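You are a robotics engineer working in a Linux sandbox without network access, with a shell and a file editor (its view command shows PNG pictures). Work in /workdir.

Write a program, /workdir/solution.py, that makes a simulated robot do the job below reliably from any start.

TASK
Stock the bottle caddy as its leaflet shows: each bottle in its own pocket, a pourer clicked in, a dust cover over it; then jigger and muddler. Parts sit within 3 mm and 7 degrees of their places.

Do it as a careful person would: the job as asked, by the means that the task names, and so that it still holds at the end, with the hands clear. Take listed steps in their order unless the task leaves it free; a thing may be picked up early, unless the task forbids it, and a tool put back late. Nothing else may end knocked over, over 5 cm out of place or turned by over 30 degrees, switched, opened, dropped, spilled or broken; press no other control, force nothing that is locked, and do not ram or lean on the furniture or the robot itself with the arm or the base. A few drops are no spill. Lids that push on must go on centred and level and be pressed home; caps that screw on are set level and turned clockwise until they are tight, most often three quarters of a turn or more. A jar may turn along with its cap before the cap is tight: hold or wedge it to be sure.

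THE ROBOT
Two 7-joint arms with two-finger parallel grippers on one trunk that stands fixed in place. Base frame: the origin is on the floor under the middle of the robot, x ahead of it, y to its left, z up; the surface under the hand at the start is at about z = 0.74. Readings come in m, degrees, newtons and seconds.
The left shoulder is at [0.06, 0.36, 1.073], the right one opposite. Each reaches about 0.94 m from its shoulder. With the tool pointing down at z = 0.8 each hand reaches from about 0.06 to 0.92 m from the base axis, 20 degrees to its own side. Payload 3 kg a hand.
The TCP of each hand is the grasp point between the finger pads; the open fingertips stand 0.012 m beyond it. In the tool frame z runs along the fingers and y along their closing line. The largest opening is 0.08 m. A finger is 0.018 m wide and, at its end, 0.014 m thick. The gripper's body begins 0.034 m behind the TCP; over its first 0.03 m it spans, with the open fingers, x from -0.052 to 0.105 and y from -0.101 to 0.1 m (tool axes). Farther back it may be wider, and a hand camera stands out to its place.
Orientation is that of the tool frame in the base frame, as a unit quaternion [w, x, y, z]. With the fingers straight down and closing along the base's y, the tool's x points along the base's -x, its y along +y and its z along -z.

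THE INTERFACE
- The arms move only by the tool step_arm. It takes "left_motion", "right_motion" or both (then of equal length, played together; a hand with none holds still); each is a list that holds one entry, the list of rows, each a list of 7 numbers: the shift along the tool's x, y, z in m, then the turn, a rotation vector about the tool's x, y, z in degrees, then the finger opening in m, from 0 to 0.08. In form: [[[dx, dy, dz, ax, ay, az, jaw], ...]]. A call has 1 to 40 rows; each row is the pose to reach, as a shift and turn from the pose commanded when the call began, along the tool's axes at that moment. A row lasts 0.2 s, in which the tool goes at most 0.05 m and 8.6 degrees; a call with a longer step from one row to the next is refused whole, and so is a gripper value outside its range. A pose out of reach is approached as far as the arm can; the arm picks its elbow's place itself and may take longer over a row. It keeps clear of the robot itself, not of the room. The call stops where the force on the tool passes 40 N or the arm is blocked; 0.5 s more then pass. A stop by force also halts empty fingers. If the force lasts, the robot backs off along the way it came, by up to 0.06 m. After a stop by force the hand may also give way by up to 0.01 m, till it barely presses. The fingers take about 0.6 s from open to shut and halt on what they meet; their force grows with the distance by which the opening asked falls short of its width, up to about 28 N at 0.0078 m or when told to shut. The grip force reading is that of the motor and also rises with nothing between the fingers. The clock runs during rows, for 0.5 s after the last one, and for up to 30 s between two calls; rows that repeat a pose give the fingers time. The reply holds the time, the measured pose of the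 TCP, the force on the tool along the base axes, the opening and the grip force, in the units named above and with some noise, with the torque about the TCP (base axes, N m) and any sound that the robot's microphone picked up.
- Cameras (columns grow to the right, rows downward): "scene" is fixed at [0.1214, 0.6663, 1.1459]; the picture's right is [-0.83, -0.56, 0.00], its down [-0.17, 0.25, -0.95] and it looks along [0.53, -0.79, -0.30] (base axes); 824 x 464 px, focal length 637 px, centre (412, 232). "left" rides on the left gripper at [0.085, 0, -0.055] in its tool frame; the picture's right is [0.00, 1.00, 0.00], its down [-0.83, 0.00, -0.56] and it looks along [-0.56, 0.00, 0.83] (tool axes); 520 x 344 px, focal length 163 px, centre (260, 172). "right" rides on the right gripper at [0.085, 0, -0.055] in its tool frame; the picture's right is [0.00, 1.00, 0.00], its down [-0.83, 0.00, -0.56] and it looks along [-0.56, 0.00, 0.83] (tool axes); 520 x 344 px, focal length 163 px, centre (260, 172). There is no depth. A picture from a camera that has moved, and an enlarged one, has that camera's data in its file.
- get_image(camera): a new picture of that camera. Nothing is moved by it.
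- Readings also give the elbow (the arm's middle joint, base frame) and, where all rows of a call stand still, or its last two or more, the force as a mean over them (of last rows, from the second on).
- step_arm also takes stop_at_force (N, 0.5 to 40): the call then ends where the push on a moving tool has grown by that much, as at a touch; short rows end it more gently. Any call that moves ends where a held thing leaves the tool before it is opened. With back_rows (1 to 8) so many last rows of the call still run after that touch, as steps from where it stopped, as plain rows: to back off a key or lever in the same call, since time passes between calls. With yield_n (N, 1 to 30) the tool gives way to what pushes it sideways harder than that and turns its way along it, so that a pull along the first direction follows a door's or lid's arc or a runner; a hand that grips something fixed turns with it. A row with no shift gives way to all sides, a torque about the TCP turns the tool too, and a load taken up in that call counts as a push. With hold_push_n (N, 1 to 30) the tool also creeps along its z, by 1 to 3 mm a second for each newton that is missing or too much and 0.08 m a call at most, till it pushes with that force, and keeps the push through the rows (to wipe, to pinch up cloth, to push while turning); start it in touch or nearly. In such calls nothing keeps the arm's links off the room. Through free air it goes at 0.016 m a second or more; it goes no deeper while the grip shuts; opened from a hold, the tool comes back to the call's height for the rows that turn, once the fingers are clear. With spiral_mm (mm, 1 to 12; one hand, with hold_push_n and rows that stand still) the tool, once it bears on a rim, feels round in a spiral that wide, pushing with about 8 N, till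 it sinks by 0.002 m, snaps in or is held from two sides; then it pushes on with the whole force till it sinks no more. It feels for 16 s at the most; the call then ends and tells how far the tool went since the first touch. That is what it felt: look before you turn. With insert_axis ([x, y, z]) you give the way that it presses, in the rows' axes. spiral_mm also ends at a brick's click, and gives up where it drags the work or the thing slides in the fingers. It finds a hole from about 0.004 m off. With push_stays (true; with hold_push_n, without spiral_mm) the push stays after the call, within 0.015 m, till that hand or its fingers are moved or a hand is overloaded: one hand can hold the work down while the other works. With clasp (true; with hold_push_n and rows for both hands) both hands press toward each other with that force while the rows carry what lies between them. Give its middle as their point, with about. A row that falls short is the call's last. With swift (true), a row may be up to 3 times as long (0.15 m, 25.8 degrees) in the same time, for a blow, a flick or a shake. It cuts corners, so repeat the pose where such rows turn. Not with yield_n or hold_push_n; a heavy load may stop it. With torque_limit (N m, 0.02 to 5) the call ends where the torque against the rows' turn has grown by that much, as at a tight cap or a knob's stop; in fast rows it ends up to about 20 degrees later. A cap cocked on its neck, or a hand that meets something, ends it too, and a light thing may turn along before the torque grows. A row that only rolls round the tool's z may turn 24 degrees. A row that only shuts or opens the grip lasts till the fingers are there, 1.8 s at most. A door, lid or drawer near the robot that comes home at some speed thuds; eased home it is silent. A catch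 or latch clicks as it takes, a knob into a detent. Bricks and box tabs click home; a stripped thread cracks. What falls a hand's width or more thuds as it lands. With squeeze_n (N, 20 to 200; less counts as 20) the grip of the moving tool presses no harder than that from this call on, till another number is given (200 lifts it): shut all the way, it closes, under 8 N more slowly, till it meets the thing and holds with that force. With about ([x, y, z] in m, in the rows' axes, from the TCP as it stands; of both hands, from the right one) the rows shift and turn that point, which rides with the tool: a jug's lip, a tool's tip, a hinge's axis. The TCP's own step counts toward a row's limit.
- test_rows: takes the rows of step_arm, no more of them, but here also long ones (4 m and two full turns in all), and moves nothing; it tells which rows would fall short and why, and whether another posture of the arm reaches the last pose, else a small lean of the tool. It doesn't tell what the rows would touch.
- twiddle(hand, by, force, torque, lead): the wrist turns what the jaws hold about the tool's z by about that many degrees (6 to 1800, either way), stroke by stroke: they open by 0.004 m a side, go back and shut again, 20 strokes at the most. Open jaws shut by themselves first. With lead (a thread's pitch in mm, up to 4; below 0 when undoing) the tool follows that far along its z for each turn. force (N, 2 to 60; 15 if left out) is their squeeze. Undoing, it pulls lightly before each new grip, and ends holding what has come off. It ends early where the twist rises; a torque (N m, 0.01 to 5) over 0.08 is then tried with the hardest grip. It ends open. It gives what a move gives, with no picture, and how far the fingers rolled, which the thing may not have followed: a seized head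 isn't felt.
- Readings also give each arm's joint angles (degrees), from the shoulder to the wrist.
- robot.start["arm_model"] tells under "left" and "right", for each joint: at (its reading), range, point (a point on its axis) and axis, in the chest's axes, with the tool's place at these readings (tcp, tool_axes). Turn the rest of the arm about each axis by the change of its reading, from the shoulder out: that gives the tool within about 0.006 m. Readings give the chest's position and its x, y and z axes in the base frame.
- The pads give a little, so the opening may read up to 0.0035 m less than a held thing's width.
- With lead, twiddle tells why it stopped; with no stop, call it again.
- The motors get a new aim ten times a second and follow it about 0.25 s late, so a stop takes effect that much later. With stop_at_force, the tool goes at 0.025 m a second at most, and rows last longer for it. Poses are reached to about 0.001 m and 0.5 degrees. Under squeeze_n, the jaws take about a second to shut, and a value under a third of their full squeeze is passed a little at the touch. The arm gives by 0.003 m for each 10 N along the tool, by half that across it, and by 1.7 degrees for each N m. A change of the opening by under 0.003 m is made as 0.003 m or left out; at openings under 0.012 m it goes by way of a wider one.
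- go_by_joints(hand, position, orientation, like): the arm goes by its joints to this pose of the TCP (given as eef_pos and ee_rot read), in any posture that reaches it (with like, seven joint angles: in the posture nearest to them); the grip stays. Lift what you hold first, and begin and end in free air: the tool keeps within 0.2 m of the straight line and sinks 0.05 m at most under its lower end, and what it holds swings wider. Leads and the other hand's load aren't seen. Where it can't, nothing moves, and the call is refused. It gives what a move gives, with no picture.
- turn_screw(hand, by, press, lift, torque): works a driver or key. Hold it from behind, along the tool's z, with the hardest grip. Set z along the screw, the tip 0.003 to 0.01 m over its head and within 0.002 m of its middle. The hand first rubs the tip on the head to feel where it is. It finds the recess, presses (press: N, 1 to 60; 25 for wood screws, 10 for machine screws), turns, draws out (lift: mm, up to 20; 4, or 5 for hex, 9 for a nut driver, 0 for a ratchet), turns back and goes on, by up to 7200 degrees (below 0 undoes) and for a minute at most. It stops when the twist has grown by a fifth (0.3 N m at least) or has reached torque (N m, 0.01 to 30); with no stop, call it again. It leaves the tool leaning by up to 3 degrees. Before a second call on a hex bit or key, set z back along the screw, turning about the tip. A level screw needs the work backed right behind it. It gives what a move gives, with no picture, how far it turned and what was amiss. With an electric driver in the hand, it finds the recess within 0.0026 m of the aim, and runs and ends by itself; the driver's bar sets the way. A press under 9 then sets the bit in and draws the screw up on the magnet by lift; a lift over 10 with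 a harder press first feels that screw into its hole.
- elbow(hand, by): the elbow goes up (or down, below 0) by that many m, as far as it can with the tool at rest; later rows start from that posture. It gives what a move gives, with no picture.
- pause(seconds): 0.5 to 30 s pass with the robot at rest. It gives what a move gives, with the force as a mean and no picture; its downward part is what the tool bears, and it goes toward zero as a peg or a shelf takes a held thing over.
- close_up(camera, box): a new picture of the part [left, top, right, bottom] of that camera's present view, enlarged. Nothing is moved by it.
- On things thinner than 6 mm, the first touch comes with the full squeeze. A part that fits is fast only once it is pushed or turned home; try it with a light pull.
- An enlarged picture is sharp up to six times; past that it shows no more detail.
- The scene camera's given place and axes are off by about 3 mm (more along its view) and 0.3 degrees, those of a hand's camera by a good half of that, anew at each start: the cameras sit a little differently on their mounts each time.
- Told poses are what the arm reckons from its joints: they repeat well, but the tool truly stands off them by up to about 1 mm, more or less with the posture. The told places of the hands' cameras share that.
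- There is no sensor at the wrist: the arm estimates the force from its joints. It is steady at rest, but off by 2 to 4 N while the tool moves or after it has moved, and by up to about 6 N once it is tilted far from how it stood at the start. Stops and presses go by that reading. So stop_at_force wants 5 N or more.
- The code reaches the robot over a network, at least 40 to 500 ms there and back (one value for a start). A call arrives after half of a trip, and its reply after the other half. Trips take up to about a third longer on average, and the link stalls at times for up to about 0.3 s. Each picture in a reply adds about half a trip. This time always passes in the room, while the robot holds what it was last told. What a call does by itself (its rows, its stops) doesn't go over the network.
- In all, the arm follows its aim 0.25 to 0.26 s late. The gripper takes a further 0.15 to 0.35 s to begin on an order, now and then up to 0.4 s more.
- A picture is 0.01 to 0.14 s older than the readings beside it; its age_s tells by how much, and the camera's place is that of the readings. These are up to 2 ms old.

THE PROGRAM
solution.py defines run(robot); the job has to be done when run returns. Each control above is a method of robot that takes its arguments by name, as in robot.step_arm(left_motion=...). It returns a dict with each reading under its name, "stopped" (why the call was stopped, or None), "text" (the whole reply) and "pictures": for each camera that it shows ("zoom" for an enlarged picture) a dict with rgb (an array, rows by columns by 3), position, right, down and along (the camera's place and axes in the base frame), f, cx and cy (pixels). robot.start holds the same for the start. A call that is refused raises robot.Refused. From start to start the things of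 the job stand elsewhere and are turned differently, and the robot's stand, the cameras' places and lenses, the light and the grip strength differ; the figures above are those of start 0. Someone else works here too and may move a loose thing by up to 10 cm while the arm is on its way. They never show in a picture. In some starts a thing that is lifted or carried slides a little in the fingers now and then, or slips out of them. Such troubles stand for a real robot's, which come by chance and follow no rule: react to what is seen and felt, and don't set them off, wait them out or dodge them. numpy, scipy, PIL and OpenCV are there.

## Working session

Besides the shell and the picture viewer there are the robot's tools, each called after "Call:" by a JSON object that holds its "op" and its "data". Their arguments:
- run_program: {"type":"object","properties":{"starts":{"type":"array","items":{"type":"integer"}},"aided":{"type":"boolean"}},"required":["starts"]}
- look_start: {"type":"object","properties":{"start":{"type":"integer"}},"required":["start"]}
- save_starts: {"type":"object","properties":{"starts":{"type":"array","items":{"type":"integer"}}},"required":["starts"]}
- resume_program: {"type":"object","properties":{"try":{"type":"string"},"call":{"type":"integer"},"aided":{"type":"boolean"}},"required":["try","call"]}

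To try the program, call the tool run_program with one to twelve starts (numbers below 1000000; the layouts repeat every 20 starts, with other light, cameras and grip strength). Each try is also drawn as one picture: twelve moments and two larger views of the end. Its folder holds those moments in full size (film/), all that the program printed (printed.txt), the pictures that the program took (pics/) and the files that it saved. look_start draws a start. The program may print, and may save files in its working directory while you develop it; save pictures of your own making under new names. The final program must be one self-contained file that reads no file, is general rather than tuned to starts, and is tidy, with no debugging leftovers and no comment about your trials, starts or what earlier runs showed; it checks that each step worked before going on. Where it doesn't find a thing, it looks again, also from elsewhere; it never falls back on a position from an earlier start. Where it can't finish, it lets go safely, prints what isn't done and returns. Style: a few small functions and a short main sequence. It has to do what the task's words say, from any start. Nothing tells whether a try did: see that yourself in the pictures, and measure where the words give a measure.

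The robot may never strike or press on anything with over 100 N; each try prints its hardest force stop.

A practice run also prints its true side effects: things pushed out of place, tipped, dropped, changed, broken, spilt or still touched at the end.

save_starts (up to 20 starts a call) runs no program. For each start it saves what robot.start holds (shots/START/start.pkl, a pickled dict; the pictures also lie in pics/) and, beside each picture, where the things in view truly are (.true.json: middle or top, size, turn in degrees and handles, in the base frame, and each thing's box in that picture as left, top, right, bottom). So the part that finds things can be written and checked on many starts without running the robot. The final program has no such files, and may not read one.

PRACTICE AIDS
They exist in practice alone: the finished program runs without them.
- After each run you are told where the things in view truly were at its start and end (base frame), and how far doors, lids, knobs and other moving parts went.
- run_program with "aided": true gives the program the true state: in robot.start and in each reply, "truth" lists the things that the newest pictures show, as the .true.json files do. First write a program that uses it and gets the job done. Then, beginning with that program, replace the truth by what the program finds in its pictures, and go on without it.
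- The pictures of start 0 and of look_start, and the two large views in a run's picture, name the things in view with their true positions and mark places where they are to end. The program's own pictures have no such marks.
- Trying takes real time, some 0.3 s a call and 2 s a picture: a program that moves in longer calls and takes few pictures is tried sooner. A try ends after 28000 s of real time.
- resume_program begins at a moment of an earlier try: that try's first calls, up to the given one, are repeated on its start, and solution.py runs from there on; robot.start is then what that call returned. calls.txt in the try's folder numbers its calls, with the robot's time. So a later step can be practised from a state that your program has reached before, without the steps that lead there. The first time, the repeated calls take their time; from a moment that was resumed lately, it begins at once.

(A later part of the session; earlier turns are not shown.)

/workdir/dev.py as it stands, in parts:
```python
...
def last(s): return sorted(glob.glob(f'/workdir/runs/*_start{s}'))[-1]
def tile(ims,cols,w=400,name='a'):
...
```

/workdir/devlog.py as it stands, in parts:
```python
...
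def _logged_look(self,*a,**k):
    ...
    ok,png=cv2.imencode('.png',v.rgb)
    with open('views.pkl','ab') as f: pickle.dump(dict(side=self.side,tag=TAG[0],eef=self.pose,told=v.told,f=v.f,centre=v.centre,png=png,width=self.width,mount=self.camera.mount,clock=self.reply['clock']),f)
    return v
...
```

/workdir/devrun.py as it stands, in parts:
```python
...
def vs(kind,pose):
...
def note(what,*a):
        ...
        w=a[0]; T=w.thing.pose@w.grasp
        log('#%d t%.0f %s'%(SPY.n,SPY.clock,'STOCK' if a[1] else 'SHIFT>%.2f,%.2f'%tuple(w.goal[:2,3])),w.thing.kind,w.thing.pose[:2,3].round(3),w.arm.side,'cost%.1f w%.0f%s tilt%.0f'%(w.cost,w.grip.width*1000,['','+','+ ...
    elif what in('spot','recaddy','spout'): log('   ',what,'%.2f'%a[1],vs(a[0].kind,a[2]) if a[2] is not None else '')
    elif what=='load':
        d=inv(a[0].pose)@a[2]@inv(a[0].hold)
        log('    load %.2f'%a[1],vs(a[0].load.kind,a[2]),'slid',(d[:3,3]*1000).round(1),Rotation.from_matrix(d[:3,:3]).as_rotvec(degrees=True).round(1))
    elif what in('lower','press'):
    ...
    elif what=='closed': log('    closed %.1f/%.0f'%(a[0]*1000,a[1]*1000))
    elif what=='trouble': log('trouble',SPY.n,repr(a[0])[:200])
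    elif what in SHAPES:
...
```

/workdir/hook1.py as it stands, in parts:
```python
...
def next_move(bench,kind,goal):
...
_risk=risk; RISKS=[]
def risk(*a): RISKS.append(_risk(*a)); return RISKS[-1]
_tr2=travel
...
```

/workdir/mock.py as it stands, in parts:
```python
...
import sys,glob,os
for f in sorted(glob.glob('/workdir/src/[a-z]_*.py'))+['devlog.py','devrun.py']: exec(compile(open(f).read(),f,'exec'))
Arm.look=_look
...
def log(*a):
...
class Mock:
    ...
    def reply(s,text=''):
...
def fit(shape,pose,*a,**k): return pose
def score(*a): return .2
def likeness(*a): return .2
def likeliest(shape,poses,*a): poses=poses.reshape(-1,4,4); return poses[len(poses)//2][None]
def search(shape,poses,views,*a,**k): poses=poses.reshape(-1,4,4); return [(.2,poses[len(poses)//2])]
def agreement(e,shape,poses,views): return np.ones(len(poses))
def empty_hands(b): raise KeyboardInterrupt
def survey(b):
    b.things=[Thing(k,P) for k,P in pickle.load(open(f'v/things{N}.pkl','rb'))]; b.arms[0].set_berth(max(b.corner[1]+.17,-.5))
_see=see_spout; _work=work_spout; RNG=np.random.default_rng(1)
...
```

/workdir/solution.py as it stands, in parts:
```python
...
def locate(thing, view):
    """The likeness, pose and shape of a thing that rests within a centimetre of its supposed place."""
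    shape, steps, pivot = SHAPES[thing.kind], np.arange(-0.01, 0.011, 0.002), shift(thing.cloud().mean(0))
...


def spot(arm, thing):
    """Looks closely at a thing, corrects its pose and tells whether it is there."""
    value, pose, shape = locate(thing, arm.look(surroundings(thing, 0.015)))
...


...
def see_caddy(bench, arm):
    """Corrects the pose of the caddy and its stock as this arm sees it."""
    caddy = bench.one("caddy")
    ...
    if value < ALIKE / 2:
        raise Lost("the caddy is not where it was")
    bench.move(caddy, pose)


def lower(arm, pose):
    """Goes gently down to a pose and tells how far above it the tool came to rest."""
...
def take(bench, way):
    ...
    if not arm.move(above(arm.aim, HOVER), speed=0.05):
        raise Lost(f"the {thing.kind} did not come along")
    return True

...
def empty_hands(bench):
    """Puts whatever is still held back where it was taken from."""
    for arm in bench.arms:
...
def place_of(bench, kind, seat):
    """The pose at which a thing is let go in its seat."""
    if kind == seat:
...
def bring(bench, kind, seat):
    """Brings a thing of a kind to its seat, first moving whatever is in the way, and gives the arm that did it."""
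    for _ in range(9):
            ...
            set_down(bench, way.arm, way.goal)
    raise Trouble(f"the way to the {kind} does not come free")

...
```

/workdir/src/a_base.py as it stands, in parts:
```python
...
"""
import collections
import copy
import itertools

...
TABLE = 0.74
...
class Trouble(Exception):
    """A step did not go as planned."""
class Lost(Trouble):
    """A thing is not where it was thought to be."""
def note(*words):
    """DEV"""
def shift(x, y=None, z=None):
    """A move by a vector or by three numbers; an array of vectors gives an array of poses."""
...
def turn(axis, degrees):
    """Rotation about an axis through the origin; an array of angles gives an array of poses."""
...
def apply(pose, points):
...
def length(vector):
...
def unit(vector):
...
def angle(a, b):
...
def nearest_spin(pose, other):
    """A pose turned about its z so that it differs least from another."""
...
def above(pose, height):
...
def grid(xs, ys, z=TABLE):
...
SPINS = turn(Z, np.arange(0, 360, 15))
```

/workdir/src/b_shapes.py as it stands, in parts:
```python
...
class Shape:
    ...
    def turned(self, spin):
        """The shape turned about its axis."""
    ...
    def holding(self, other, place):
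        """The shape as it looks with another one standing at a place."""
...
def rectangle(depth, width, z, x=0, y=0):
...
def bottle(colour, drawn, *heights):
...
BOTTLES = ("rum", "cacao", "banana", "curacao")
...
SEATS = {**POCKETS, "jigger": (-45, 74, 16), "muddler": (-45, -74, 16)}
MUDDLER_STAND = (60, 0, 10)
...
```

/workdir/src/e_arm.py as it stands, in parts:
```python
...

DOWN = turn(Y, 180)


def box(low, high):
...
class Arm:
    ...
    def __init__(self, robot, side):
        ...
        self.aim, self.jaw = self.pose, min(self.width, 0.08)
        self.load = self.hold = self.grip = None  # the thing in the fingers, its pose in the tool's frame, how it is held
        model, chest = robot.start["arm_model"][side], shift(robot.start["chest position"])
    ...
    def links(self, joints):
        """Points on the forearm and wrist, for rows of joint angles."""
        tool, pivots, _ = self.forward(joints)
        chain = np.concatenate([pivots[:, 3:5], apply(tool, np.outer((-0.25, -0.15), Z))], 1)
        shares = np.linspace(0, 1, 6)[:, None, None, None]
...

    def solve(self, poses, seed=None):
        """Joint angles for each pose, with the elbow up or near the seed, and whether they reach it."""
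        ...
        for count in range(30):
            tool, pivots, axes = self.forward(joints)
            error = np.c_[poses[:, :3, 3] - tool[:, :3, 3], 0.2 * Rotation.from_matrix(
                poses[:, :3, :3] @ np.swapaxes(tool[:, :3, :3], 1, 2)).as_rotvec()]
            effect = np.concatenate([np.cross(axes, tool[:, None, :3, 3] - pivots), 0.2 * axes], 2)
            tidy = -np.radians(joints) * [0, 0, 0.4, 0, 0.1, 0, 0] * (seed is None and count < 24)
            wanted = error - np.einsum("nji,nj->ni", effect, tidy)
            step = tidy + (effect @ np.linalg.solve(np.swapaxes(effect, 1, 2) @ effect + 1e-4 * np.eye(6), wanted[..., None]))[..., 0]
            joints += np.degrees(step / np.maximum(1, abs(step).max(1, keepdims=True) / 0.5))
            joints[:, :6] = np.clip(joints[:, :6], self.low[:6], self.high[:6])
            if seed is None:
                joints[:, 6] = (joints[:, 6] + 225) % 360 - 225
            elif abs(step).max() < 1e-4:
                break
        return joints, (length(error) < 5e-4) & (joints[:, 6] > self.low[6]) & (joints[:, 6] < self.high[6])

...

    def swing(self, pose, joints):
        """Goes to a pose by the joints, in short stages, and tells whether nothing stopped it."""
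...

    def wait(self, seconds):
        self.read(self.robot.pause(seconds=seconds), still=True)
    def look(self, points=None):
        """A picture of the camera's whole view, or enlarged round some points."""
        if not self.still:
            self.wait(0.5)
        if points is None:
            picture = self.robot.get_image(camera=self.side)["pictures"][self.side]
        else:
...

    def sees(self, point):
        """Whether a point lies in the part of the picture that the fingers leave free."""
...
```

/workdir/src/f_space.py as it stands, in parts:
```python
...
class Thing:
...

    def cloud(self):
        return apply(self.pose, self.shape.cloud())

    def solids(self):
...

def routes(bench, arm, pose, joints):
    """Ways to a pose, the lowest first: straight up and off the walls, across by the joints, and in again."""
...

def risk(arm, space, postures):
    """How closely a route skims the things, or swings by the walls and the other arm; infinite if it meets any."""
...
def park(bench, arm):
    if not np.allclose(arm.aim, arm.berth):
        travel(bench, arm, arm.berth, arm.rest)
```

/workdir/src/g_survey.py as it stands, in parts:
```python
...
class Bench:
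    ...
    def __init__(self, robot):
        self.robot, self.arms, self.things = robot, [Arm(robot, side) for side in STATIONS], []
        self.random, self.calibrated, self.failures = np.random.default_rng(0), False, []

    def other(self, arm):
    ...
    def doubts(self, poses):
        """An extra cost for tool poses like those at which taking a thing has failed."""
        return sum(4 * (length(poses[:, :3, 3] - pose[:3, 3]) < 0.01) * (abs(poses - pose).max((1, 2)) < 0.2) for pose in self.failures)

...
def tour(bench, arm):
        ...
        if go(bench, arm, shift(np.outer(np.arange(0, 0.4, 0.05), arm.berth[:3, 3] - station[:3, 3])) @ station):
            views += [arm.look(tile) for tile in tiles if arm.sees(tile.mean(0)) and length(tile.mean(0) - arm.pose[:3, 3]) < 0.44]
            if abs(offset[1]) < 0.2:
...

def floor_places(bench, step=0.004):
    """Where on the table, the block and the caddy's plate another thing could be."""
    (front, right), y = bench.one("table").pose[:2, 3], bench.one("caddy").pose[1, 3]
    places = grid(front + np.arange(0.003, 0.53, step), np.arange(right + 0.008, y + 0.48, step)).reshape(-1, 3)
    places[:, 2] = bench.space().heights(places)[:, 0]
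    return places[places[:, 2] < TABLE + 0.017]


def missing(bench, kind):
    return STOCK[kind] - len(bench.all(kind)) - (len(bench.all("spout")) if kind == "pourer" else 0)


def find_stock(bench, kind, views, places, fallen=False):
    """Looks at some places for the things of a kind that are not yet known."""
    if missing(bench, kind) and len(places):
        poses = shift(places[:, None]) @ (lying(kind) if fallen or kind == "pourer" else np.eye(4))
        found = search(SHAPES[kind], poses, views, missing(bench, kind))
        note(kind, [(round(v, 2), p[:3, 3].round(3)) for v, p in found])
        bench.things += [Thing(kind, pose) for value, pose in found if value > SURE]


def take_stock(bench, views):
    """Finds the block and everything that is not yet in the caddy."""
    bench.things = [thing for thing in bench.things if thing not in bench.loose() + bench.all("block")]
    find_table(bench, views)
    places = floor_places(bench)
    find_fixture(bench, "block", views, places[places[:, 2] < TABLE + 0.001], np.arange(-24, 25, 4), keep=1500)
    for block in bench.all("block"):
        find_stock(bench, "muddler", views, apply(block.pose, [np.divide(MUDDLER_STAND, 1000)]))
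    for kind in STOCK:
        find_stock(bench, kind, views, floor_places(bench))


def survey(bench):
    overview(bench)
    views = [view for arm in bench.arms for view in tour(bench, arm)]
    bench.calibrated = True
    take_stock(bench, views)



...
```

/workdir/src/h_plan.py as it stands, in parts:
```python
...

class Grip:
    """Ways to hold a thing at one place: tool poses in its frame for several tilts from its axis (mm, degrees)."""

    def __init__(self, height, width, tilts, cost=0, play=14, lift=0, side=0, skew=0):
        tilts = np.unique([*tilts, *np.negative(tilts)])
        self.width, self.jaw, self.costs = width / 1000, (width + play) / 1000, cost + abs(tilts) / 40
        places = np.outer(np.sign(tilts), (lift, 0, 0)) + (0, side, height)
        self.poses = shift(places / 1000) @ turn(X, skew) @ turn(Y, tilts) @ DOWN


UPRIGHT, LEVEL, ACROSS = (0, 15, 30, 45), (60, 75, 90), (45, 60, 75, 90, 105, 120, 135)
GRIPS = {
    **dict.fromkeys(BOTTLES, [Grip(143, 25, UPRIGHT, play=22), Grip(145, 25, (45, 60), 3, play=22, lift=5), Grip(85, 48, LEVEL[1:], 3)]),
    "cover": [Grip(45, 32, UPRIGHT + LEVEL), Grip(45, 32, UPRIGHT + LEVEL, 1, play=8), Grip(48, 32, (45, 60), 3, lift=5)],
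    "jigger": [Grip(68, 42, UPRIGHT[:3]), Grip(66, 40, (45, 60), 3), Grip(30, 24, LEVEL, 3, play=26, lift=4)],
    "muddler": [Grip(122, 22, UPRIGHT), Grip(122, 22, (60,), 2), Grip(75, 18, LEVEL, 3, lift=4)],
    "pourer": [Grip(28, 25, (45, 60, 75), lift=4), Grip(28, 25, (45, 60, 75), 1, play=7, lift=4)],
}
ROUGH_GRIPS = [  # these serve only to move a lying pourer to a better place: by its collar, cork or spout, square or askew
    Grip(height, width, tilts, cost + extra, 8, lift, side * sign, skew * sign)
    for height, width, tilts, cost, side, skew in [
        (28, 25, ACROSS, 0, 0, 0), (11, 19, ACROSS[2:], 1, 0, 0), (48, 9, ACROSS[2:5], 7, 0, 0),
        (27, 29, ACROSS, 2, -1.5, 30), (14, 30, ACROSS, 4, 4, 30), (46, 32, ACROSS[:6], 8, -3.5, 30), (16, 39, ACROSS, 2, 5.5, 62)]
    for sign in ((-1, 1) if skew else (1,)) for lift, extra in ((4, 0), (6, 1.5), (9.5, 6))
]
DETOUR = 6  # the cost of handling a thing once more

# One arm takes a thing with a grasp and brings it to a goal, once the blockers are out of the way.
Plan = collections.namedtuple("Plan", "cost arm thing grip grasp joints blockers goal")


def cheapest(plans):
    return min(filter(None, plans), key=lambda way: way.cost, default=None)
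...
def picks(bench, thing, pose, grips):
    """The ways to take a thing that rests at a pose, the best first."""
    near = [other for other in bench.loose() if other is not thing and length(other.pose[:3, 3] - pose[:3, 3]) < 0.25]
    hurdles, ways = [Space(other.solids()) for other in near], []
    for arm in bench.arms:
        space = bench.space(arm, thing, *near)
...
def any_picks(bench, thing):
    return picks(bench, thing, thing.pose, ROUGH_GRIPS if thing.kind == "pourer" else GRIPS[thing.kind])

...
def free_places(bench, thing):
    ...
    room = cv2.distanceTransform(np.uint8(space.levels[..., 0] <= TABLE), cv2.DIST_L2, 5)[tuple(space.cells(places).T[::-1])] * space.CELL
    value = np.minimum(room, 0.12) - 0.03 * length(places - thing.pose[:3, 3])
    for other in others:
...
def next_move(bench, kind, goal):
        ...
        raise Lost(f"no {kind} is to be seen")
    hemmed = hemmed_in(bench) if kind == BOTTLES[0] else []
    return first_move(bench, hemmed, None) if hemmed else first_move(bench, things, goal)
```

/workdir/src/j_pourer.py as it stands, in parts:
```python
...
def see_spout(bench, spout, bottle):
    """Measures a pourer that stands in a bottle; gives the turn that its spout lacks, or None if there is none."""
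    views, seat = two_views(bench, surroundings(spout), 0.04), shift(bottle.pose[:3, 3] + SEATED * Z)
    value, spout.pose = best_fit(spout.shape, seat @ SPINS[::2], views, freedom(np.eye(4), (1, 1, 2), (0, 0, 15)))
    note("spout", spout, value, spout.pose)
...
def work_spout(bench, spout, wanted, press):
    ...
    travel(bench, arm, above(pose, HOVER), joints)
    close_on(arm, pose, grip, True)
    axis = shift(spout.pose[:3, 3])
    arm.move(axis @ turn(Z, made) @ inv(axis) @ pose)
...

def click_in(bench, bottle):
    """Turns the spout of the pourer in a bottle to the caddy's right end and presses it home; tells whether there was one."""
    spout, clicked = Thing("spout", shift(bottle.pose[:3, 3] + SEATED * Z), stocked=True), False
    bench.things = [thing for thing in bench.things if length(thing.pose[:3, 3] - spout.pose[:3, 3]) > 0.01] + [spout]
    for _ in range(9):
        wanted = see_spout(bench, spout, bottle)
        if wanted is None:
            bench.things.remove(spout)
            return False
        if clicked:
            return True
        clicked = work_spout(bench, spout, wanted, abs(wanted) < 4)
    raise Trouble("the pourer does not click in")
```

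```bash
cd /workdir; cp -r src v/src_ctx5a; cat > src/i_handle.py <<'E'

# ---------------------------------------------------------------- taking a thing and putting it down

HOVER = 0.045
ENTRIES = {**dict.fromkeys(BOTTLES, 0.032), "pourer": 0.011, "cover": 0.052, "jigger": 0.008, "muddler": 0.034}


def surroundings(points, margin=0.01):
    return (points[:, None] + margin * np.array([X, Y, -X, -Y])).reshape(-1, 3)


def locate(thing, view):
    """The likeness, pose and shape of a thing that rests within a centimetre of its supposed place."""
    shape, steps, pivot = SHAPES[thing.kind], np.arange(-0.01, 0.011, 0.002), shift(thing.cloud().mean(0))
    turns = turn(Z, [0] if thing.stands() else np.arange(-16, 17, 4))
    poses = shift(grid(steps, steps, 0).reshape(-1, 1, 3)) @ pivot @ turns @ inv(pivot) @ thing.pose
    value, pose = best_fit(shape, likeliest(shape, poses, [view]), [view], level(thing.pose))
    if thing.kind != "pourer":
        return value, pose, shape
    play = freedom(shift(0.027 * Z), (1, 1, 2), (3, 3, 15))
    value, rolled = best_fit(SHAPES["spout"], pose @ SPINS[::2], [view], play)
    pose = nearest_spin(rolled, pose)
    return value, pose, SHAPES["spout"].turned(inv(pose) @ rolled)


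def spot(bench, arm, thing):
    """Looks closely at a thing, corrects its pose and tells whether it is there."""
    value, pose, shape = locate(thing, arm.look(surroundings(thing.cloud(), 0.015)))
    note("spot", thing, value, pose)
    if value > ALIKE:
        thing.pose, thing.shape = pose, shape
    else:
        bench.misses.append(thing.cloud().mean(0))
    return value > ALIKE


def see_load(arm):
    """Measures how the load sits between the fingers, where it may have slid or swivelled."""
    shape, cloud = arm.load.shape, apply(arm.pose @ arm.hold, arm.load.shape.cloud())
    views, axis = [arm.look(surroundings(np.r_[cloud, cloud - 0.025 * Z]))], arm.hold[:3, 2]
    slides = grid(np.arange(-0.008, 0.009, 0.002), np.arange(-0.036, 0.009, 0.002), 0) @ [np.cross(Y, axis), axis, Y]
    pose, fits = arm.pose @ arm.hold, []
    for swivels, give, trust in (([0], 0, 1), (np.arange(-30, 31, 2), 3, 0.85)):
        poses = arm.pose @ shift(slides.reshape(-1, 1, 3)) @ turn(Y, swivels) @ arm.hold
        play = freedom(inv(arm.hold), (1, 0.5, 1.5), (give / 6, give, give / 6))
        value, fitted = best_fit(shape, [pose, *likeliest(shape, poses, views, 2)], views, play)
        fits.append((value * trust, fitted))
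    value, fitted = max(fits, key=lambda match: match[0])
    note("load", arm, value, fitted)
    if value < ALIKE / 2:
        raise Trouble(f"the {arm.load.kind} is not to be seen in the fingers")
    arm.hold = inv(arm.pose) @ fitted
    if angle(fitted[:3, 2], Z) > 12:
        raise Trouble(f"the {arm.load.kind} hangs askew")


def see_caddy(bench, arm):
    """Corrects the pose of the caddy and its stock as this arm sees it."""
    caddy = bench.one("caddy")
    view = arm.look(np.concatenate([thing.cloud() for thing in bench.things if thing.stocked or thing is caddy]))
    value, pose = best_fit(caddy.shape, [caddy.pose], [view], level(caddy.pose, 1.5, 0.5))
    note("recaddy", caddy, value, pose)
    if value < ALIKE * 0.75:
        raise Lost("the caddy is not where it was")
    bench.move(caddy, pose)


def close_on(arm, pose, grip, gently):
    """Lowers the open fingers from above a pose, shuts them and tells whether they hold; if not, they leave again."""
    arm.move(above(pose, arm.aim[2, 3] - pose[2, 3]), speed=0.05)
    if arm.lower(pose) < grip.leeway:
        arm.move(jaw=0, rest=2, squeeze_n=20 if gently else 200)
        note("closed", arm.width, grip.width)
        if EMPTY < arm.width < grip.width + 0.005:
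            return True
    let_go(arm, grip)
    return False


def let_go(arm, grip):
    arm.move(jaw=grip.jaw, rest=2)
    arm.load = None
    arm.move(above(arm.aim, HOVER), speed=0.05)


def take(bench, way):
    """Takes a thing as planned, and tells whether that worked."""
    arm, thing = way.arm, way.thing
    bench.tried.append(thing.pose @ way.grasp)
    arm.move(jaw=way.grip.jaw)
    travel(bench, arm, above(thing.pose @ way.grasp, HOVER), way.joints)
    if not (spot(bench, arm, thing) and close_on(arm, thing.pose @ way.grasp, way.grip, thing.kind in ("cover", "jigger"))):
        return False
    arm.load, arm.hold, arm.way = thing, inv(way.grasp), way
    if not arm.move(above(arm.aim, HOVER), speed=0.05, rest=2) or arm.width < EMPTY:
        raise Lost(f"the {thing.kind} did not come along")
    return True


def carry(bench, arm, goal, height):
    """Brings the load to some height above a goal, and gives the tool's pose at the goal."""
    grasps = np.array([inv(arm.hold), arm.way.grasp])
    costs, grasps, joints, _ = best_spins(arm, bench.space(arm, arm.load), goal, grasps, arm.way.grip.jaw)
    if not np.isfinite(costs).any():
        raise Trouble(f"no way to put down the {arm.load.kind}")
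    first = np.argmax(np.isfinite(costs))
    travel(bench, arm, above(goal @ grasps[first], height), joints[first])
    return goal @ grasps[first]


def put_in(bench, arm, place):
    """Lowers the load into its seat, whose pose a function tells, and lets go."""
    entry = ENTRIES[arm.load.kind]
    carry(bench, arm, place(), entry + 0.04)
    for _ in range(3):
        see_load(arm)
        see_caddy(bench, arm)
        pose = nearest_spin(place(), arm.pose @ arm.hold) @ inv(arm.hold)
        arm.move(above(pose, max(arm.aim[2, 3] - pose[2, 3], entry + 0.008)), speed=0.05)
        if arm.lower(above(pose, -0.001)) < 0.004:
            bench.things.remove(arm.load)
            return let_go(arm, arm.way.grip)
        arm.move(above(arm.aim, entry + 0.015), speed=0.05)
    raise Trouble(f"the {arm.load.kind} does not go into its place")


def set_down(bench, arm, goal):
    """Lowers the load to the table till it touches, lets go, and sees where it comes to rest."""
    thing = arm.load
    arm.lower(above(carry(bench, arm, goal, HOVER), -0.001))
    thing.pose, thing.shape = goal, SHAPES[thing.kind]
    let_go(arm, arm.way.grip)
    arm.wait(0.5 if thing.stands() else 4)
    if not spot(bench, arm, thing):
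        seek(bench, thing)


def empty_hands(bench):
    """Puts whatever is still held back where it was taken from."""
    for arm in bench.arms:
        arm.wait(1)
        if arm.load and arm.width > EMPTY:
            set_down(bench, arm, arm.load.pose)
        arm.load = None

E
cat > src/z_main.py <<'E'

# ---------------------------------------------------------------- the job

def place_of(bench, kind, seat):
    """The pose at which a thing is let go in its seat."""
    if kind == seat:
        return bench.one("caddy").pose @ shift(np.divide(SEATS[seat], 1000))
    return above(shift(bench.one(seat).pose[:3, 3]), 0.149 if kind == "pourer" else 0.16)


def bring(bench, kind, seat):
    """Brings a thing of a kind to its seat, first moving whatever is in the way, and gives the arm that did it."""
    for _ in range(12):
        goal = place_of(bench, kind, seat)
        way = next_move(bench, kind, goal)
        note("plan", way, way.goal is goal)
        if not take(bench, way):
            seek(bench, way.thing)
        elif way.goal is goal:
            put_in(bench, way.arm, lambda: place_of(bench, kind, seat))
            return way.arm
        else:
            set_down(bench, way.arm, way.goal)
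    raise Trouble(f"the way to the {kind} does not come free")


def sits(thing, views):
    """Whether the pictures show a thing within a few mm of its pose, which they then correct."""
    value, pose = best_fit(thing.shape, [thing.pose], views, freedom(np.eye(4), (2, 2, 1), (0.5, 0.5, 0)))
    note("spot", thing, value, pose)
    if value < ALIKE or length(thing.cloud() - apply(pose, thing.shape.cloud())).max() > 0.004:
        return False
    thing.pose = shift(*pose[:2, 3], thing.pose[2, 3])
    return True


def confirm(bench, arm, kind, seat):
    """Checks by eye that a thing is in its seat (a pourer once it is clicked in), and counts it as stocked."""
    if kind == "pourer":
        return click_in(bench, bench.one(seat))
    thing, caddy = Thing(kind, place_of(bench, kind, seat), stocked=True), bench.one("caddy")
    points = surroundings(thing.cloud())
    bench.things.append(thing)
    try:
        seen = arm and sits(thing, [arm.look(points)]) or sits(thing, two_views(bench, points, 0.06))
    finally:
        bench.things.remove(thing)
    if seen:
        bench.things.append(thing)
        caddy.shape = caddy.shape.holding(thing.shape, (inv(caddy.pose) @ thing.pose)[:3, 3])
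    return seen


def stock(bench, kind, seat):
    """One step of the job. A thing that is missing from the table may be in its seat already."""
    if missing(bench, kind) and confirm(bench, None, kind, seat):
        return
    comb(bench)
    if not confirm(bench, bring(bench, kind, seat), kind, seat):
        raise Lost(f"the {kind} is not in its place")


def list_steps(bench):
    """The steps in the leaflet's order, as what goes where; of the bottles the nearest goes first."""
    comb(bench)
    return [*((kind, kind) for kind in sorted(BOTTLES, key=lambda kind: bench.one(kind).pose[0, 3])),
            *itertools.product(("pourer", "cover"), BOTTLES), ("jigger", "jigger"), ("muddler", "muddler")]


def withdraw(bench):
    empty_hands(bench)
    for arm in bench.arms:
        park(bench, arm)


def persist(bench, action, *details):
    """Carries out an action; after any trouble it frees the hands, looks at everything anew and tries again."""
    for tries_left in reversed(range(7)):
        try:
            if bench.in_doubt:
                empty_hands(bench)
                survey(bench)
            return action(bench, *details)
        except (Trouble, bench.robot.Refused) as trouble:
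            note("trouble", trouble)
            bench.in_doubt = True
            if not tries_left:
                raise


def run(robot):
    bench, steps = Bench(robot), [("stock", "caddy")]
    try:
        steps = persist(bench, list_steps)
        while steps:
            persist(bench, stock, *steps[0])
            steps.pop(0)
    except (Trouble, robot.Refused) as trouble:
        print(f"Stopped: {trouble}. Not done:", ", ".join(kind if kind == seat else f"{kind} for the {seat}" for kind, seat in steps))
    for _ in range(3):
        with contextlib.suppress(Trouble, robot.Refused):
            return withdraw(bench)
E
python3 - <<'E'
def sub(p,a,b):
    s=open(p).read(); assert a in s,(p,a); open(p,'w').write(s.replace(a,b))
def between(p,a,b,new):
    s=open(p).read(); i=s.index(a); j=s.index(b,i) if b else len(s); open(p,'w').write(s[:i]+new+s[j:])
sub('src/a_base.py','import collections\n','import collections\nimport contextlib\n')
# arm
p='src/e_arm.py'
sub(p,'DOWN = turn(Y, 180)\n','DOWN = turn(Y, 180)\nEMPTY = 0.004  # fingers that shut to less than this hold nothing\n')
sub(p,'self.load = self.hold = self.grip = None  # the thing in the fingers, its pose in the tool\'s frame, how it is held','self.load = self.hold = self.way = None  # the thing in the fingers, its pose in the tool\'s frame, how it was taken')
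between(p,'        tool, pivots, _ = self.forward(joints)\n        chain','    def solve(','''        tool, pivots, axes = self.forward(joints)
        forearm = pivots[:, 4:5] + [(-0.28, 0), (-0.21, 0), (-0.15, 0.055), (0, 0.075), (0, 0)] @ axes[:, 4:6]
        chain = np.concatenate([pivots[:, 3:4], forearm, apply(tool, np.outer((-0.25, -0.15), Z))], 1)
        shares = np.linspace(0, 1, 4)[:, None, None, None]
        spine = np.concatenate(chain[:, :-1] * shares + chain[:, 1:] * (1 - shares), 1)
        ball = 0.06 * unit(np.array(list(itertools.product((-1, 0, 1), (-1, 0, 1), (-1, 0)))))
        return (spine[:, :, None] + ball).reshape(len(joints), spine.shape[1] * len(ball), 3)

    def body(self, joints):
        """Points on the forearm, the hand and its load (which may slide down a little), for rows of joint angles."""
        tool, load = self.forward(joints)[0], apply(self.hold, self.load.shape.cloud()) if self.load else np.zeros((0, 3))
        return np.concatenate([self.links(joints), apply(tool, hand(self.width)), apply(tool, load) - 0.015 * Z], 1)

''')
sub(p,'''    def wait(self''','''    def lower(self, pose):
        """Goes gently down to a pose, or till it touches, and tells how far above the pose it came to rest."""
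        for _ in range(3):
            if self.move(pose, speed=0.025, rest=2, stop_at_force=10) or length(self.force) > 5:
                break
        note("lower", self, pose)
        return self.pose[2, 3] - pose[2, 3]

    def wait(self''')
sub(p,'''        if not self.still:
            self.wait(0.5)
''','''        if not self.still:
            self.wait(0.5)
        self.aim = self.pose
''')
# space
p='src/f_space.py'
sub(p,'''    def cloud(self):
        return apply(self.pose, self.shape.cloud())
''','''    def stands(self):
        return self.pose[2, 2] > 0.7

    def cloud(self):
        return apply(self.pose, self.shape.cloud())
''')
between(p,'def risk(','def go(','''def risk(arm, space, floor, postures):
    """How closely a route skims things and walls, or how far it swings under a floor; infinite if it meets anything."""
    legs = [np.linspace(a, b, 3 + int(abs(b - a).max() / 1.5)) for a, b in zip(postures, postures[1:])]
    body, swing = arm.body(np.concatenate(legs)), slice(len(legs[0]), -len(legs[-1]))
    heights = space.heights(body)
    close, tall = heights > body[..., 2:], heights > 1.1
    if close[..., 0].sum(1).max() > close[0, :, 0].sum():
        return np.inf
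    return (4 * crowding((close & ~tall).sum(1).max(0)) + crowding((close & tall).sum(1)[swing].max(0))
            + 30 * max(0, floor - body[swing, :, 2].min()))


def travel(bench, arm, pose, joints):
    """Brings the tool to a pose in free air: clear of all that is known, and higher than any thing that may be moved."""
    if pose is not arm.berth:
        park(bench, bench.other(arm))
    space, least = bench.space(arm, arm.load), np.inf
    floor = 0.02 + max((thing.cloud()[:, 2].max() for thing in bench.loose() if thing is not arm.load), default=TABLE)
    for route in routes(bench, arm, pose, joints):
        value = risk(arm, space, floor, route[1])
        if value < least - 0.3:
            least, (stops, postures) = value, route
        if least <= 0.3:
            break
    if least == np.inf:
        raise Trouble(f"no free way for the {arm.side} arm")
    if not follow(arm, stops, postures) or not (arm.aims_at(pose) or arm.lower(pose) < 0.006):
        raise Trouble(f"the {arm.side} arm was stopped on its way: {arm.reply['stopped']}")


def follow(arm, stops, postures):
    """Takes a route's first two and last legs straight and the others by the joints; tells whether nothing stopped it."""
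    return all(arm.aims_at(stop) or (arm.swing(stop, joints) if 2 <= k < len(stops) - 1 else arm.move(stop))
               for k, (stop, joints) in enumerate(zip(stops, postures)))


''')
sub(p,'if not np.allclose(arm.aim, arm.berth):','if not arm.aims_at(arm.berth):')
sub(p,'''    return all(arm.aims_at(stop) or (arm.swing(stop, joints) if 2 <= k < len(stops) - 1 else arm.move(stop))
''','''    return all(arm.swing(stop, joints) if 2 <= k < len(stops) - 1 else arm.aims_at(stop) or arm.move(stop)
''')
sub('src/e_arm.py','''    def swing(self''','''    def aims_at(self, pose):
        return np.allclose(self.aim, pose, atol=1e-4)

    def swing(self''')
# survey
p='src/g_survey.py'
sub(p,'''        self.random, self.calibrated, self.failures = np.random.default_rng(0), False, []
''','''        self.random, self.calibrated, self.in_doubt = np.random.default_rng(0), False, True
        self.tried, self.misses = [], []  # the tool poses of earlier grasps; places where a close look showed nothing
''')
sub(p,'''        """An extra cost for tool poses like those at which taking a thing has failed."""''','''        """An extra cost for tool poses like those that were tried before."""''')
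sub(p,'for pose in self.failures)','for pose in self.tried)')
between(p,'def floor_places(',None,'''def floor_places(bench, step=0.004):
    """Where on the table, the block and the caddy's plate another thing could be."""
    (front, right), y = bench.one("table").pose[:2, 3], bench.one("caddy").pose[1, 3]
    places = grid(front + np.arange(0.003, 0.53, step), np.arange(right + 0.008, y + 0.48, step)).reshape(-1, 3)
    places[:, 2] = bench.space().heights(places)[:, 0]
    misses = sum(length((places - miss)[:, :2]) < 0.02 for miss in bench.misses)
    return places[(places[:, 2] < TABLE + 0.017) & (misses < 2)]


def missing(bench, kind):
    clicked = [thing for thing in bench.all("spout") if thing.stocked and kind == "pourer"]
    return STOCK[kind] - len(bench.all(kind) + clicked)


def find_stock(bench, kind, views, places, fallen=False):
    """Looks at some places for the things of a kind that are not yet known."""
    if missing(bench, kind) and len(places):
        attitudes = lying(kind) if kind == "pourer" else np.r_[[np.eye(4)], lying(kind)[:None if fallen else 0]]
        found = search(SHAPES[kind], shift(places[:, None]) @ attitudes, views, missing(bench, kind))
        note(kind, [(round(v, 2), p[:3, 3].round(3)) for v, p in found])
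        bench.things += [Thing(kind, pose) for value, pose in found if value > SURE]


def take_stock(bench, views, within, fallen):
    """Finds the loose things in a region (a test for points): the known ones again, then those that are missing."""
    for thing in bench.loose():
        if within(thing.cloud().mean(0)):
            thing.pose = fit(thing.shape, thing.pose, views, level(thing.pose))
            note("again", thing, score(thing.shape, thing.pose, views))
            if score(thing.shape, thing.pose, views) < SURE:
                bench.things.remove(thing)
    for block in bench.all("block"):
        places = apply(block.pose, [np.divide(MUDDLER_STAND, 1000)])
        find_stock(bench, "muddler", views, places[within(places)])
    for kind in STOCK:
        places = floor_places(bench)
        find_stock(bench, kind, views, places[within(places)], fallen)


def survey(bench):
    """Looks at the whole table."""
    overview(bench)
    views = [view for arm in bench.arms for view in tour(bench, arm)]
    find_table(bench, views)
    others = copy.copy(bench)
    others.things = [thing for thing in bench.things if thing not in bench.loose() + bench.all("block")]
    places = floor_places(others)
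    find_fixture(bench, "block", views, places[places[:, 2] < TABLE + 0.001], np.arange(-24, 25, 4), keep=1500)
    take_stock(bench, views, lambda points: points[..., 2] > 0, fallen=bench.calibrated)
    bench.calibrated, bench.in_doubt = True, False


def two_views(bench, points, height):
    """Close pictures of some points from two sides, taken from a height above them by the arm that gets there best."""
    tops = shift([(*points.mean(0)[:2], points[:, 2].max() + height)] + np.array([(0, 0, 0), (-0.04, 0, 0.04), (-0.12, 0, 0.06)]))
    poses = (tops[:, None, None] @ SPINS[:, None] @ turn(Y, [0, -30]) @ DOWN).reshape(-1, 4, 4)
    alike, far, pairs = 4 * (poses[:, :3, 1] @ poses[:, :3, 1].T) ** 2, 40 * length(poses[:, :3, 3] - tops[0, :3, 3]), []
    for arm in bench.arms:
        costs, joints = rate(arm, bench.space(arm), poses, arm.width, rise=0.03, margin=-1)
        costs += far + [0 if arm.sees(points.mean(0), pose) else 9 for pose in poses]
        firsts = costs + abs(joints - arm.joints).max(1) / 100
        costs = firsts[:, None] + costs + alike + abs(joints[:, None] - joints).max(2) / 100
        pair = list(np.unravel_index(np.argmin(costs), costs.shape))
        pairs.append((costs.min(), arm, poses[pair], joints[pair]))
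    cost, arm, poses, joints = min(pairs, key=lambda pair: pair[0])
    if not np.isfinite(cost):
        raise Trouble("no way to have a close look")
    views = []
    for pose, posture in zip(poses, joints):
        travel(bench, arm, pose, posture)
        views.append(arm.look(points))
    return views


def look_around(bench, middle):
    """Looks closely at a piece of the table."""
    views = two_views(bench, apply(shift(*middle[:2], TABLE), np.array(rectangle(280, 280, 30)) / 1000), 0.24)
    take_stock(bench, views, lambda points: length((points - middle)[..., :2]) < 0.14, fallen=True)


def seek(bench, thing):
    """Looks again at a thing that is not as expected, and at its neighbours."""
    count = len(bench.things)
    look_around(bench, thing.cloud().mean(0))
    if len(bench.things) < count:
        raise Lost(f"the {thing.kind} or a thing near it is gone")


def comb(bench):
    """Goes over the table piece by piece for as long as anything is missing."""
    pieces = grid(bench.one("table").pose[0, 3] + np.array([0.09, 0.26, 0.42]), bench.corner[1] + np.arange(0.12, 0.9, 0.18))
    for middle in pieces.reshape(-1, 3):
        if any(missing(bench, kind) for kind in STOCK) and (length(floor_places(bench) - middle) < 0.1).mean() > 0.01:
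            with contextlib.suppress(Trouble):
                look_around(bench, middle)

''')
sub(p,'if arm.sees(tile.mean(0)) and','if arm.sees(tile.mean(0), arm.pose) and')
between('src/e_arm.py','    def sees(',None,'''    def sees(self, point, pose):
        """Whether, with the tool at a pose, a point lies in the part of the picture that the fingers leave free."""
        pixel, inside = self.lens.project(apply(inv(pose), [point])[0])
        return inside and pixel[1] < 0.6 * self.lens.size[1]

''')
# plan
p='src/h_plan.py'
between(p,'class Grip','DETOUR = 6','''class Grip:
    """Ways to hold a thing at one place: tool poses in its frame for several tilts from its axis (mm, degrees)."""

    def __init__(self, height, width, tilts, cost=0, play=14, lift=0, side=0, skew=0):
        tilts = np.unique([*tilts, *np.negative(tilts)])
        self.width, self.jaw, self.costs = width / 1000, (width + play) / 1000, cost + abs(tilts) / 40
        places = np.outer(np.sign(tilts), (lift, 0, 0)) + (0, side, height)
        self.poses = shift(places / 1000) @ turn(X, skew) @ turn(Y, tilts) @ DOWN
        self.leeway = 0.004 if lift < 9 else 0.006  # how far short of its pose the hand may stop


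UPRIGHT, LEVEL, ACROSS = (0, 15, 30, 45), (60, 75, 90), (45, 60, 75, 90, 105, 120, 135)
GRIPS = {
    **dict.fromkeys(BOTTLES, [Grip(143, 25, UPRIGHT, play=22)]),
    "cover": [Grip(45, 32, UPRIGHT + LEVEL, 0.5), Grip(36, 32, UPRIGHT), Grip(45, 32, UPRIGHT + LEVEL, 1.5, play=8)],
    "jigger": [Grip(66, 42, UPRIGHT[:3])],
    "muddler": [Grip(118, 22, UPRIGHT)],
    "pourer": [Grip(28, 25, (45, 60, 75), lift=4), Grip(28, 25, (45, 60, 75), 1, play=7, lift=4)],
}
ROUGH_GRIPS = {  # these serve only to bring a thing that is far, hemmed in or lying to a better place
    **dict.fromkeys(BOTTLES, [Grip(142, 25, (45, 60), 2, play=22, lift=5), Grip(80, 48, LEVEL, 3)]),
    "cover": [Grip(48, 32, (45, 60), 3, lift=5), Grip(36, 32, LEVEL, 3)],
    "jigger": [Grip(66, 42, (45, 60), 3), Grip(30, 24, LEVEL, 3, play=26, lift=4)],
    "muddler": [Grip(122, 22, (60,), 2), Grip(75, 18, LEVEL, 3, lift=4)],
    "pourer": [  # by its collar, cork or spout, square or askew, and raised so that the hand can lean
        Grip(height, width, tilts, cost + extra, 8, lift, side * sign, skew * sign)
        for height, width, tilts, cost, side, skew in [
            (28, 25, ACROSS, 0, 0, 0), (11, 19, ACROSS[2:], 1, 0, 0), (48, 9, ACROSS[2:5], 7, 0, 0), (27, 29, ACROSS, 2, -1.5, 30),
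            (14, 30, ACROSS, 4, 4, 30), (46, 32, ACROSS[:6], 8, -3.5, 30), (16, 39, ACROSS, 2, 5.5, 62)]
        for sign in ((-1, 1) if skew else (1,)) for lift, extra in ((4, 0), (6, 1.5), (9.5, 6))],
}
''')
sub(p,'ROUGH_GRIPS if thing.kind == "pourer" else GRIPS[thing.kind]','GRIPS[thing.kind] + ROUGH_GRIPS[thing.kind]')
sub(p,'''    near = [other for other in bench.loose() if other is not thing and length(other.pose[:3, 3] - pose[:3, 3]) < 0.25]
''','''    near = [other for other in bench.loose() if other is not thing
            and length(other.pose[:3, 3] - pose[:3, 3]) < 0.22 + other.cloud()[:, 2].max() - TABLE]
''')
sub(p,'value = np.minimum(room, 0.12) -','value = np.minimum(np.minimum(room, places[:, 0] - front), 0.12) -')
sub(p,'if kind == BOTTLES[0] else []','if not any(thing.stocked for thing in bench.things) else []')
# pourer
p='src/j_pourer.py'
sub(p,'two_views(bench, surroundings(spout), 0.04)','two_views(bench, surroundings(spout.cloud()), 0.04)')
sub(p,'seat @ SPINS[::2]','seat @ SPINS')
sub(p,'    close_on(arm, pose, grip, True)\n','    if not close_on(arm, pose, grip, True):\n        return False\n')
between(p,'def click_in(',None,'''def click_in(bench, bottle):
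    """Turns the spout of the pourer in a bottle to the caddy's right end and presses it home; tells whether there was one."""
    spout, clicked = Thing("spout", shift(bottle.pose[:3, 3] + SEATED * Z)), False
    bench.things = [thing for thing in bench.things if length(thing.pose[:3, 3] - spout.pose[:3, 3]) > 0.01] + [spout]
    for _ in range(9):
        wanted = see_spout(bench, spout, bottle)
        if wanted is None:
            bench.things.remove(spout)
            return False
        if clicked and abs(wanted) < 4:
            spout.stocked = True
            return True
        clicked |= work_spout(bench, spout, wanted, not clicked and abs(wanted) < 4)
    raise Trouble("the pourer does not click in")

''')
# dev
p='devrun.py'
sub(p,"['','+','++'][ROUGH_GRIPS.index(w.grip)%3] if w.grip in ROUGH_GRIPS else ''","['','+','++'][ROUGH_GRIPS['pourer'].index(w.grip)%3] if w.grip in ROUGH_GRIPS['pourer'] else ''")
sub(p,"d=inv(a[0].pose)@a[2]@inv(a[0].hold)\n","d=inv(a[0].pose)@a[2]@inv(a[0].hold); d[:3,3]=(inv(a[0].pose)@a[2]-a[0].hold)[:3]@np.r_[inv(a[0].hold)[:3,3],1]\n")
sub(p,"    elif what=='trouble'","    elif what=='again':\n        if a[1]<.13: log('    again %.2f'%a[1],a[0].kind,vs(a[0].kind,a[0].pose))\n    elif what=='trouble'")
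sub('devlog.py',"clock=self.reply['clock'])","clock=self.reply['clock'],truth=SPY.truth,n=SPY.n,load=self.load and (self.load.kind,self.hold,self.load.shape.edges,self.load.shape.limbs))")
sub('mock.py',"    b.things=[Thing(k,P) for k,P in pickle.load(open(f'v/things{N}.pkl','rb'))];","    b.in_doubt=False; b.things=[Thing(k,P) for k,P in pickle.load(open(f'v/things{N}.pkl','rb'))];")
sub('mock.py',"def empty_hands(b): raise KeyboardInterrupt","def empty_hands(b):\n    if b.in_doubt and b.things: raise KeyboardInterrupt")
sub('mock.py',"def likeliest(shape,poses,*a): poses=poses.reshape(-1,4,4); return poses[len(poses)//2][None]","def likeliest(shape,poses,*a): poses=poses.reshape(-1,4,4); return poses[len(poses)//2][None][:0 if len(a)>1 else 1]")
sub('hook1.py',"def risk(*a)","def risk(*a)")
E
export OMP_NUM_THREADS=1 OPENBLAS_NUM_THREADS=1
(HOOK=hook1.py timeout 570 python3 mock.py "[8,0,3,5]" > o1.txt 2>&1 &
HOOK=hook1.py timeout 570 python3 mock.py "[1,7,12]" > o2.txt 2>&1; wait); cat o1.txt o2.txt | sed 's/  */ /g' | cut -c1-600
```

```text
8 baR0 caR0 cuR0 trouble 68 Lost('no way to take the rum')
0 cuR0 baR0 caR0 ruR1 (pouw39)R10 poR2,r0,r0 (pouw39)R11 poR2,r15,r0 (pouw29)R11 poR2,r0,r0 (pouw39)R12 poR2,r0,r0 coR1 coR1 coR1 coR1 jiR0 muR0 END calls 606 clock 0.0 real 81
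3 ruR0 cuR0 caR0 baR0 poR5,r0,r0 (pouw29)R12 poR2,r0,r0 (pouw39+)R14 poR3,r0,r0 (pouw9)R18 poR2,r0,r0 coR1 coR1 coR1 coR2 jiR0 muR0 END calls 598 clock 0.0 real 58
 risk 5 2.8 left [ 0.57 -0.17 0.97]
FAIL left from [ 0.57 -0.17 0.94] [ 47. 41. 0. 76. -0. 62. -81.] to [0.3 0.5 1.15] [-30. -53. 0. 151. 0. 82. -30.] tilt 0>0 [ 0.85 -0.5489]
 h0.94 v0 worst@19/71 n2 links [ 0.85 -0.02 1.17] H2.76
 h1.09 v0 worst@16/69 n2 links [ 0.85 -0.07 1.33] H2.76
 h1.15 v0 worst@20/69 n8 links [0.85 0. 1.46] H2.76
 h1.06 v1 worst@16/71 n2 links [ 0.85 -0.06 1.29] H2.76
 h1.15 v1 worst@22/88 n8 links [ 0.85 -0.01 1.43] H2.76
 routes 22
5 cuR0 ruR0 caR0 baL0 poR6 trouble 101 Trouble('no free way for the left arm')
 risk 1 1.5 left [ 0.83 -0.05 0.97]
 risk 1 3.4 right [ 0.83 -0.05 1.01]
1 baR0 cuR0 caR0 ruL3 poR4,r30,r45 poR5,r45,r30,r30 (mudw22)R3 (pouw29)R11 poR2,r0,r15 (pouw19++)R20 poR3,r0,r0 coR2 coR1 coR1 coR1 jiR0 muR0 END calls 636 clock 0.0 real 70
7 baR0 caR0 ruR1 (curw25)L4 cuR0 poR3,r15,l15 (pouw19)R11 poR3,r0,r0 (pouw30)R17 (pouw39)R10 poR2,r0,r0 (pouw39+)R11 poR2,r0,r0 coR2 coR1 coR1 coR1 jiR0 muR0 END calls 659 clock 0.0 real 89
12 (covw32)R3 (pouw25)R8 caR0 baR0 cuR0 ruL0 poR4,r0,r0 poR4,l0,r0 (pouw39)R11 poR2,l0,r0 (pouw29)R12 poR3,r0,r0 coR1 coR1 coR1 coR1 jiR0 muR0 END calls 624 clock 0.0 real 76
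```

```bash
cd /workdir; python3 - <<'E'
def between(p,a,b,new):
    s=open(p).read(); i=s.index(a); j=s.index(b,i) if b else len(s); open(p,'w').write(s[:i]+new+s[j:])
between('src/f_space.py','def routes(','def risk(','''def halfway(arm, first, last):
    """A stop on the straight line between two stops, or none."""
    joints = (first[1][None] + last[1]) / 2
    pose = arm.forward(joints)[0]
    pose[0, :3, 3] = (first[0][:3, 3] + last[0][:3, 3]) / 2
    joints, reached = arm.solve(pose, joints)
    return list(zip(pose[reached], joints[reached]))


def routes(bench, arm, pose, joints):
    """Ways to a pose, the lowest first: straight up and off the walls, across by the joints, and in again."""
    heights = np.arange(min(arm.aim[2, 3], pose[2, 3], 1.2), 1.25, 0.03)
    for vias in (lambda *ends: [], halfway, lambda *ends: [(arm.berth, arm.rest)]):
        for up, down in zip(climbs(bench, arm, arm.aim, arm.joints, heights), climbs(bench, arm, pose, joints, heights)):
            yield list(zip(*up, *vias(arm, up[1], down[1]), *down[::-1]))


''')
E
cat > t26.py <<'E'
import sys; __name__='x'; ARGS=sys.argv[1:]; sys.argv=sys.argv[:1]
exec(open('topmap.py').read())
b,kind,goal=load_stuck(8); t=b.one('rum'); arm=b.arms[1]; sp=b.space(arm,t)
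print(t.pose[:3,3],b.corner)
for g in (ROUGH_GRIPS['rum'][0],Grip(145,25,(45,60),2,play=22,lift=5),Grip(142,25,(45,60),2,play=22,lift=7)):
  P=(t.pose@SPINS@g.poses[:,None]).reshape(-1,4,4); q,ok=arm.solve(P); err=length(arm.forward(q)[0][:,:3,3]-P[:,:3,3])
  for k in np.argsort(err)[:4]:
    L=arm.links(q[k:k+1])[0]; bad=sp.heights(L)[:,0]>L[:,2]
    print(k//24,k%24,'%.1f'%(err[k]*1000),ok[k],q[k].round(0),'links',bad.sum(),L[bad].mean(0).round(3) if bad.any() else '','hand',sp.intrusions(apply(P[k],hand(g.jaw))))
  print()
E
python3 t26.py
```

```text
[0.971  0.1982 0.74  ] [ 1.0991 -0.5994]
3 11 0.0 True [   6.   83.   13.   38.    2.    0. -196.] links 47 [0.914 0.231 0.768] hand [0 0 0 0]
0 0 0.0 True [ 16.  82. -20.  38. -16.   3.  39.] links 40 [0.964 0.284 0.789] hand [0 0 0 0]
0 23 0.0 True [  8.  83.   9.  37.  15.   1. -25.] links 28 [0.906 0.227 0.771] hand [ 0  0  0 16]
3 12 0.0 True [  12.   83.  -12.   35.  -32.    5. -133.] links 31 [0.977 0.286 0.798] hand [0 0 0 0]

3 11 0.0 True [   6.   82.   13.   39.    1.    0. -196.] links 38 [0.905 0.242 0.774] hand [0 0 0 0]
0 0 0.0 True [ 16.  82. -20.  39. -15.   3.  39.] links 40 [0.963 0.284 0.79 ] hand [0 0 0 0]
0 23 0.0 True [  8.  82.   9.  38.  14.   1. -25.] links 28 [0.906 0.227 0.773] hand [ 0  0  0 13]
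3 12 0.0 True [  12.   82.  -13.   36.  -32.    5. -132.] links 25 [0.981 0.287 0.796] hand [0 0 0 0]

3 11 0.0 True [   5.   81.   13.   41.   -1.   -1. -194.] links 54 [0.914 0.231 0.764] hand [0 0 0 0]
0 0 0.0 True [ 17.  81. -22.  41. -12.   1.  38.] links 40 [0.959 0.286 0.783] hand [0 0 0 0]
0 23 0.0 True [  8.  81.  10.  40.  14.  -0. -26.] links 30 [0.902 0.225 0.77 ] hand [ 0  0  1 17]
3 10 0.0 False [  2.  81.  24.  38.  35.  12. 113.] links 7 [0.86  0.256 0.812] hand [0 0 0 0]
```

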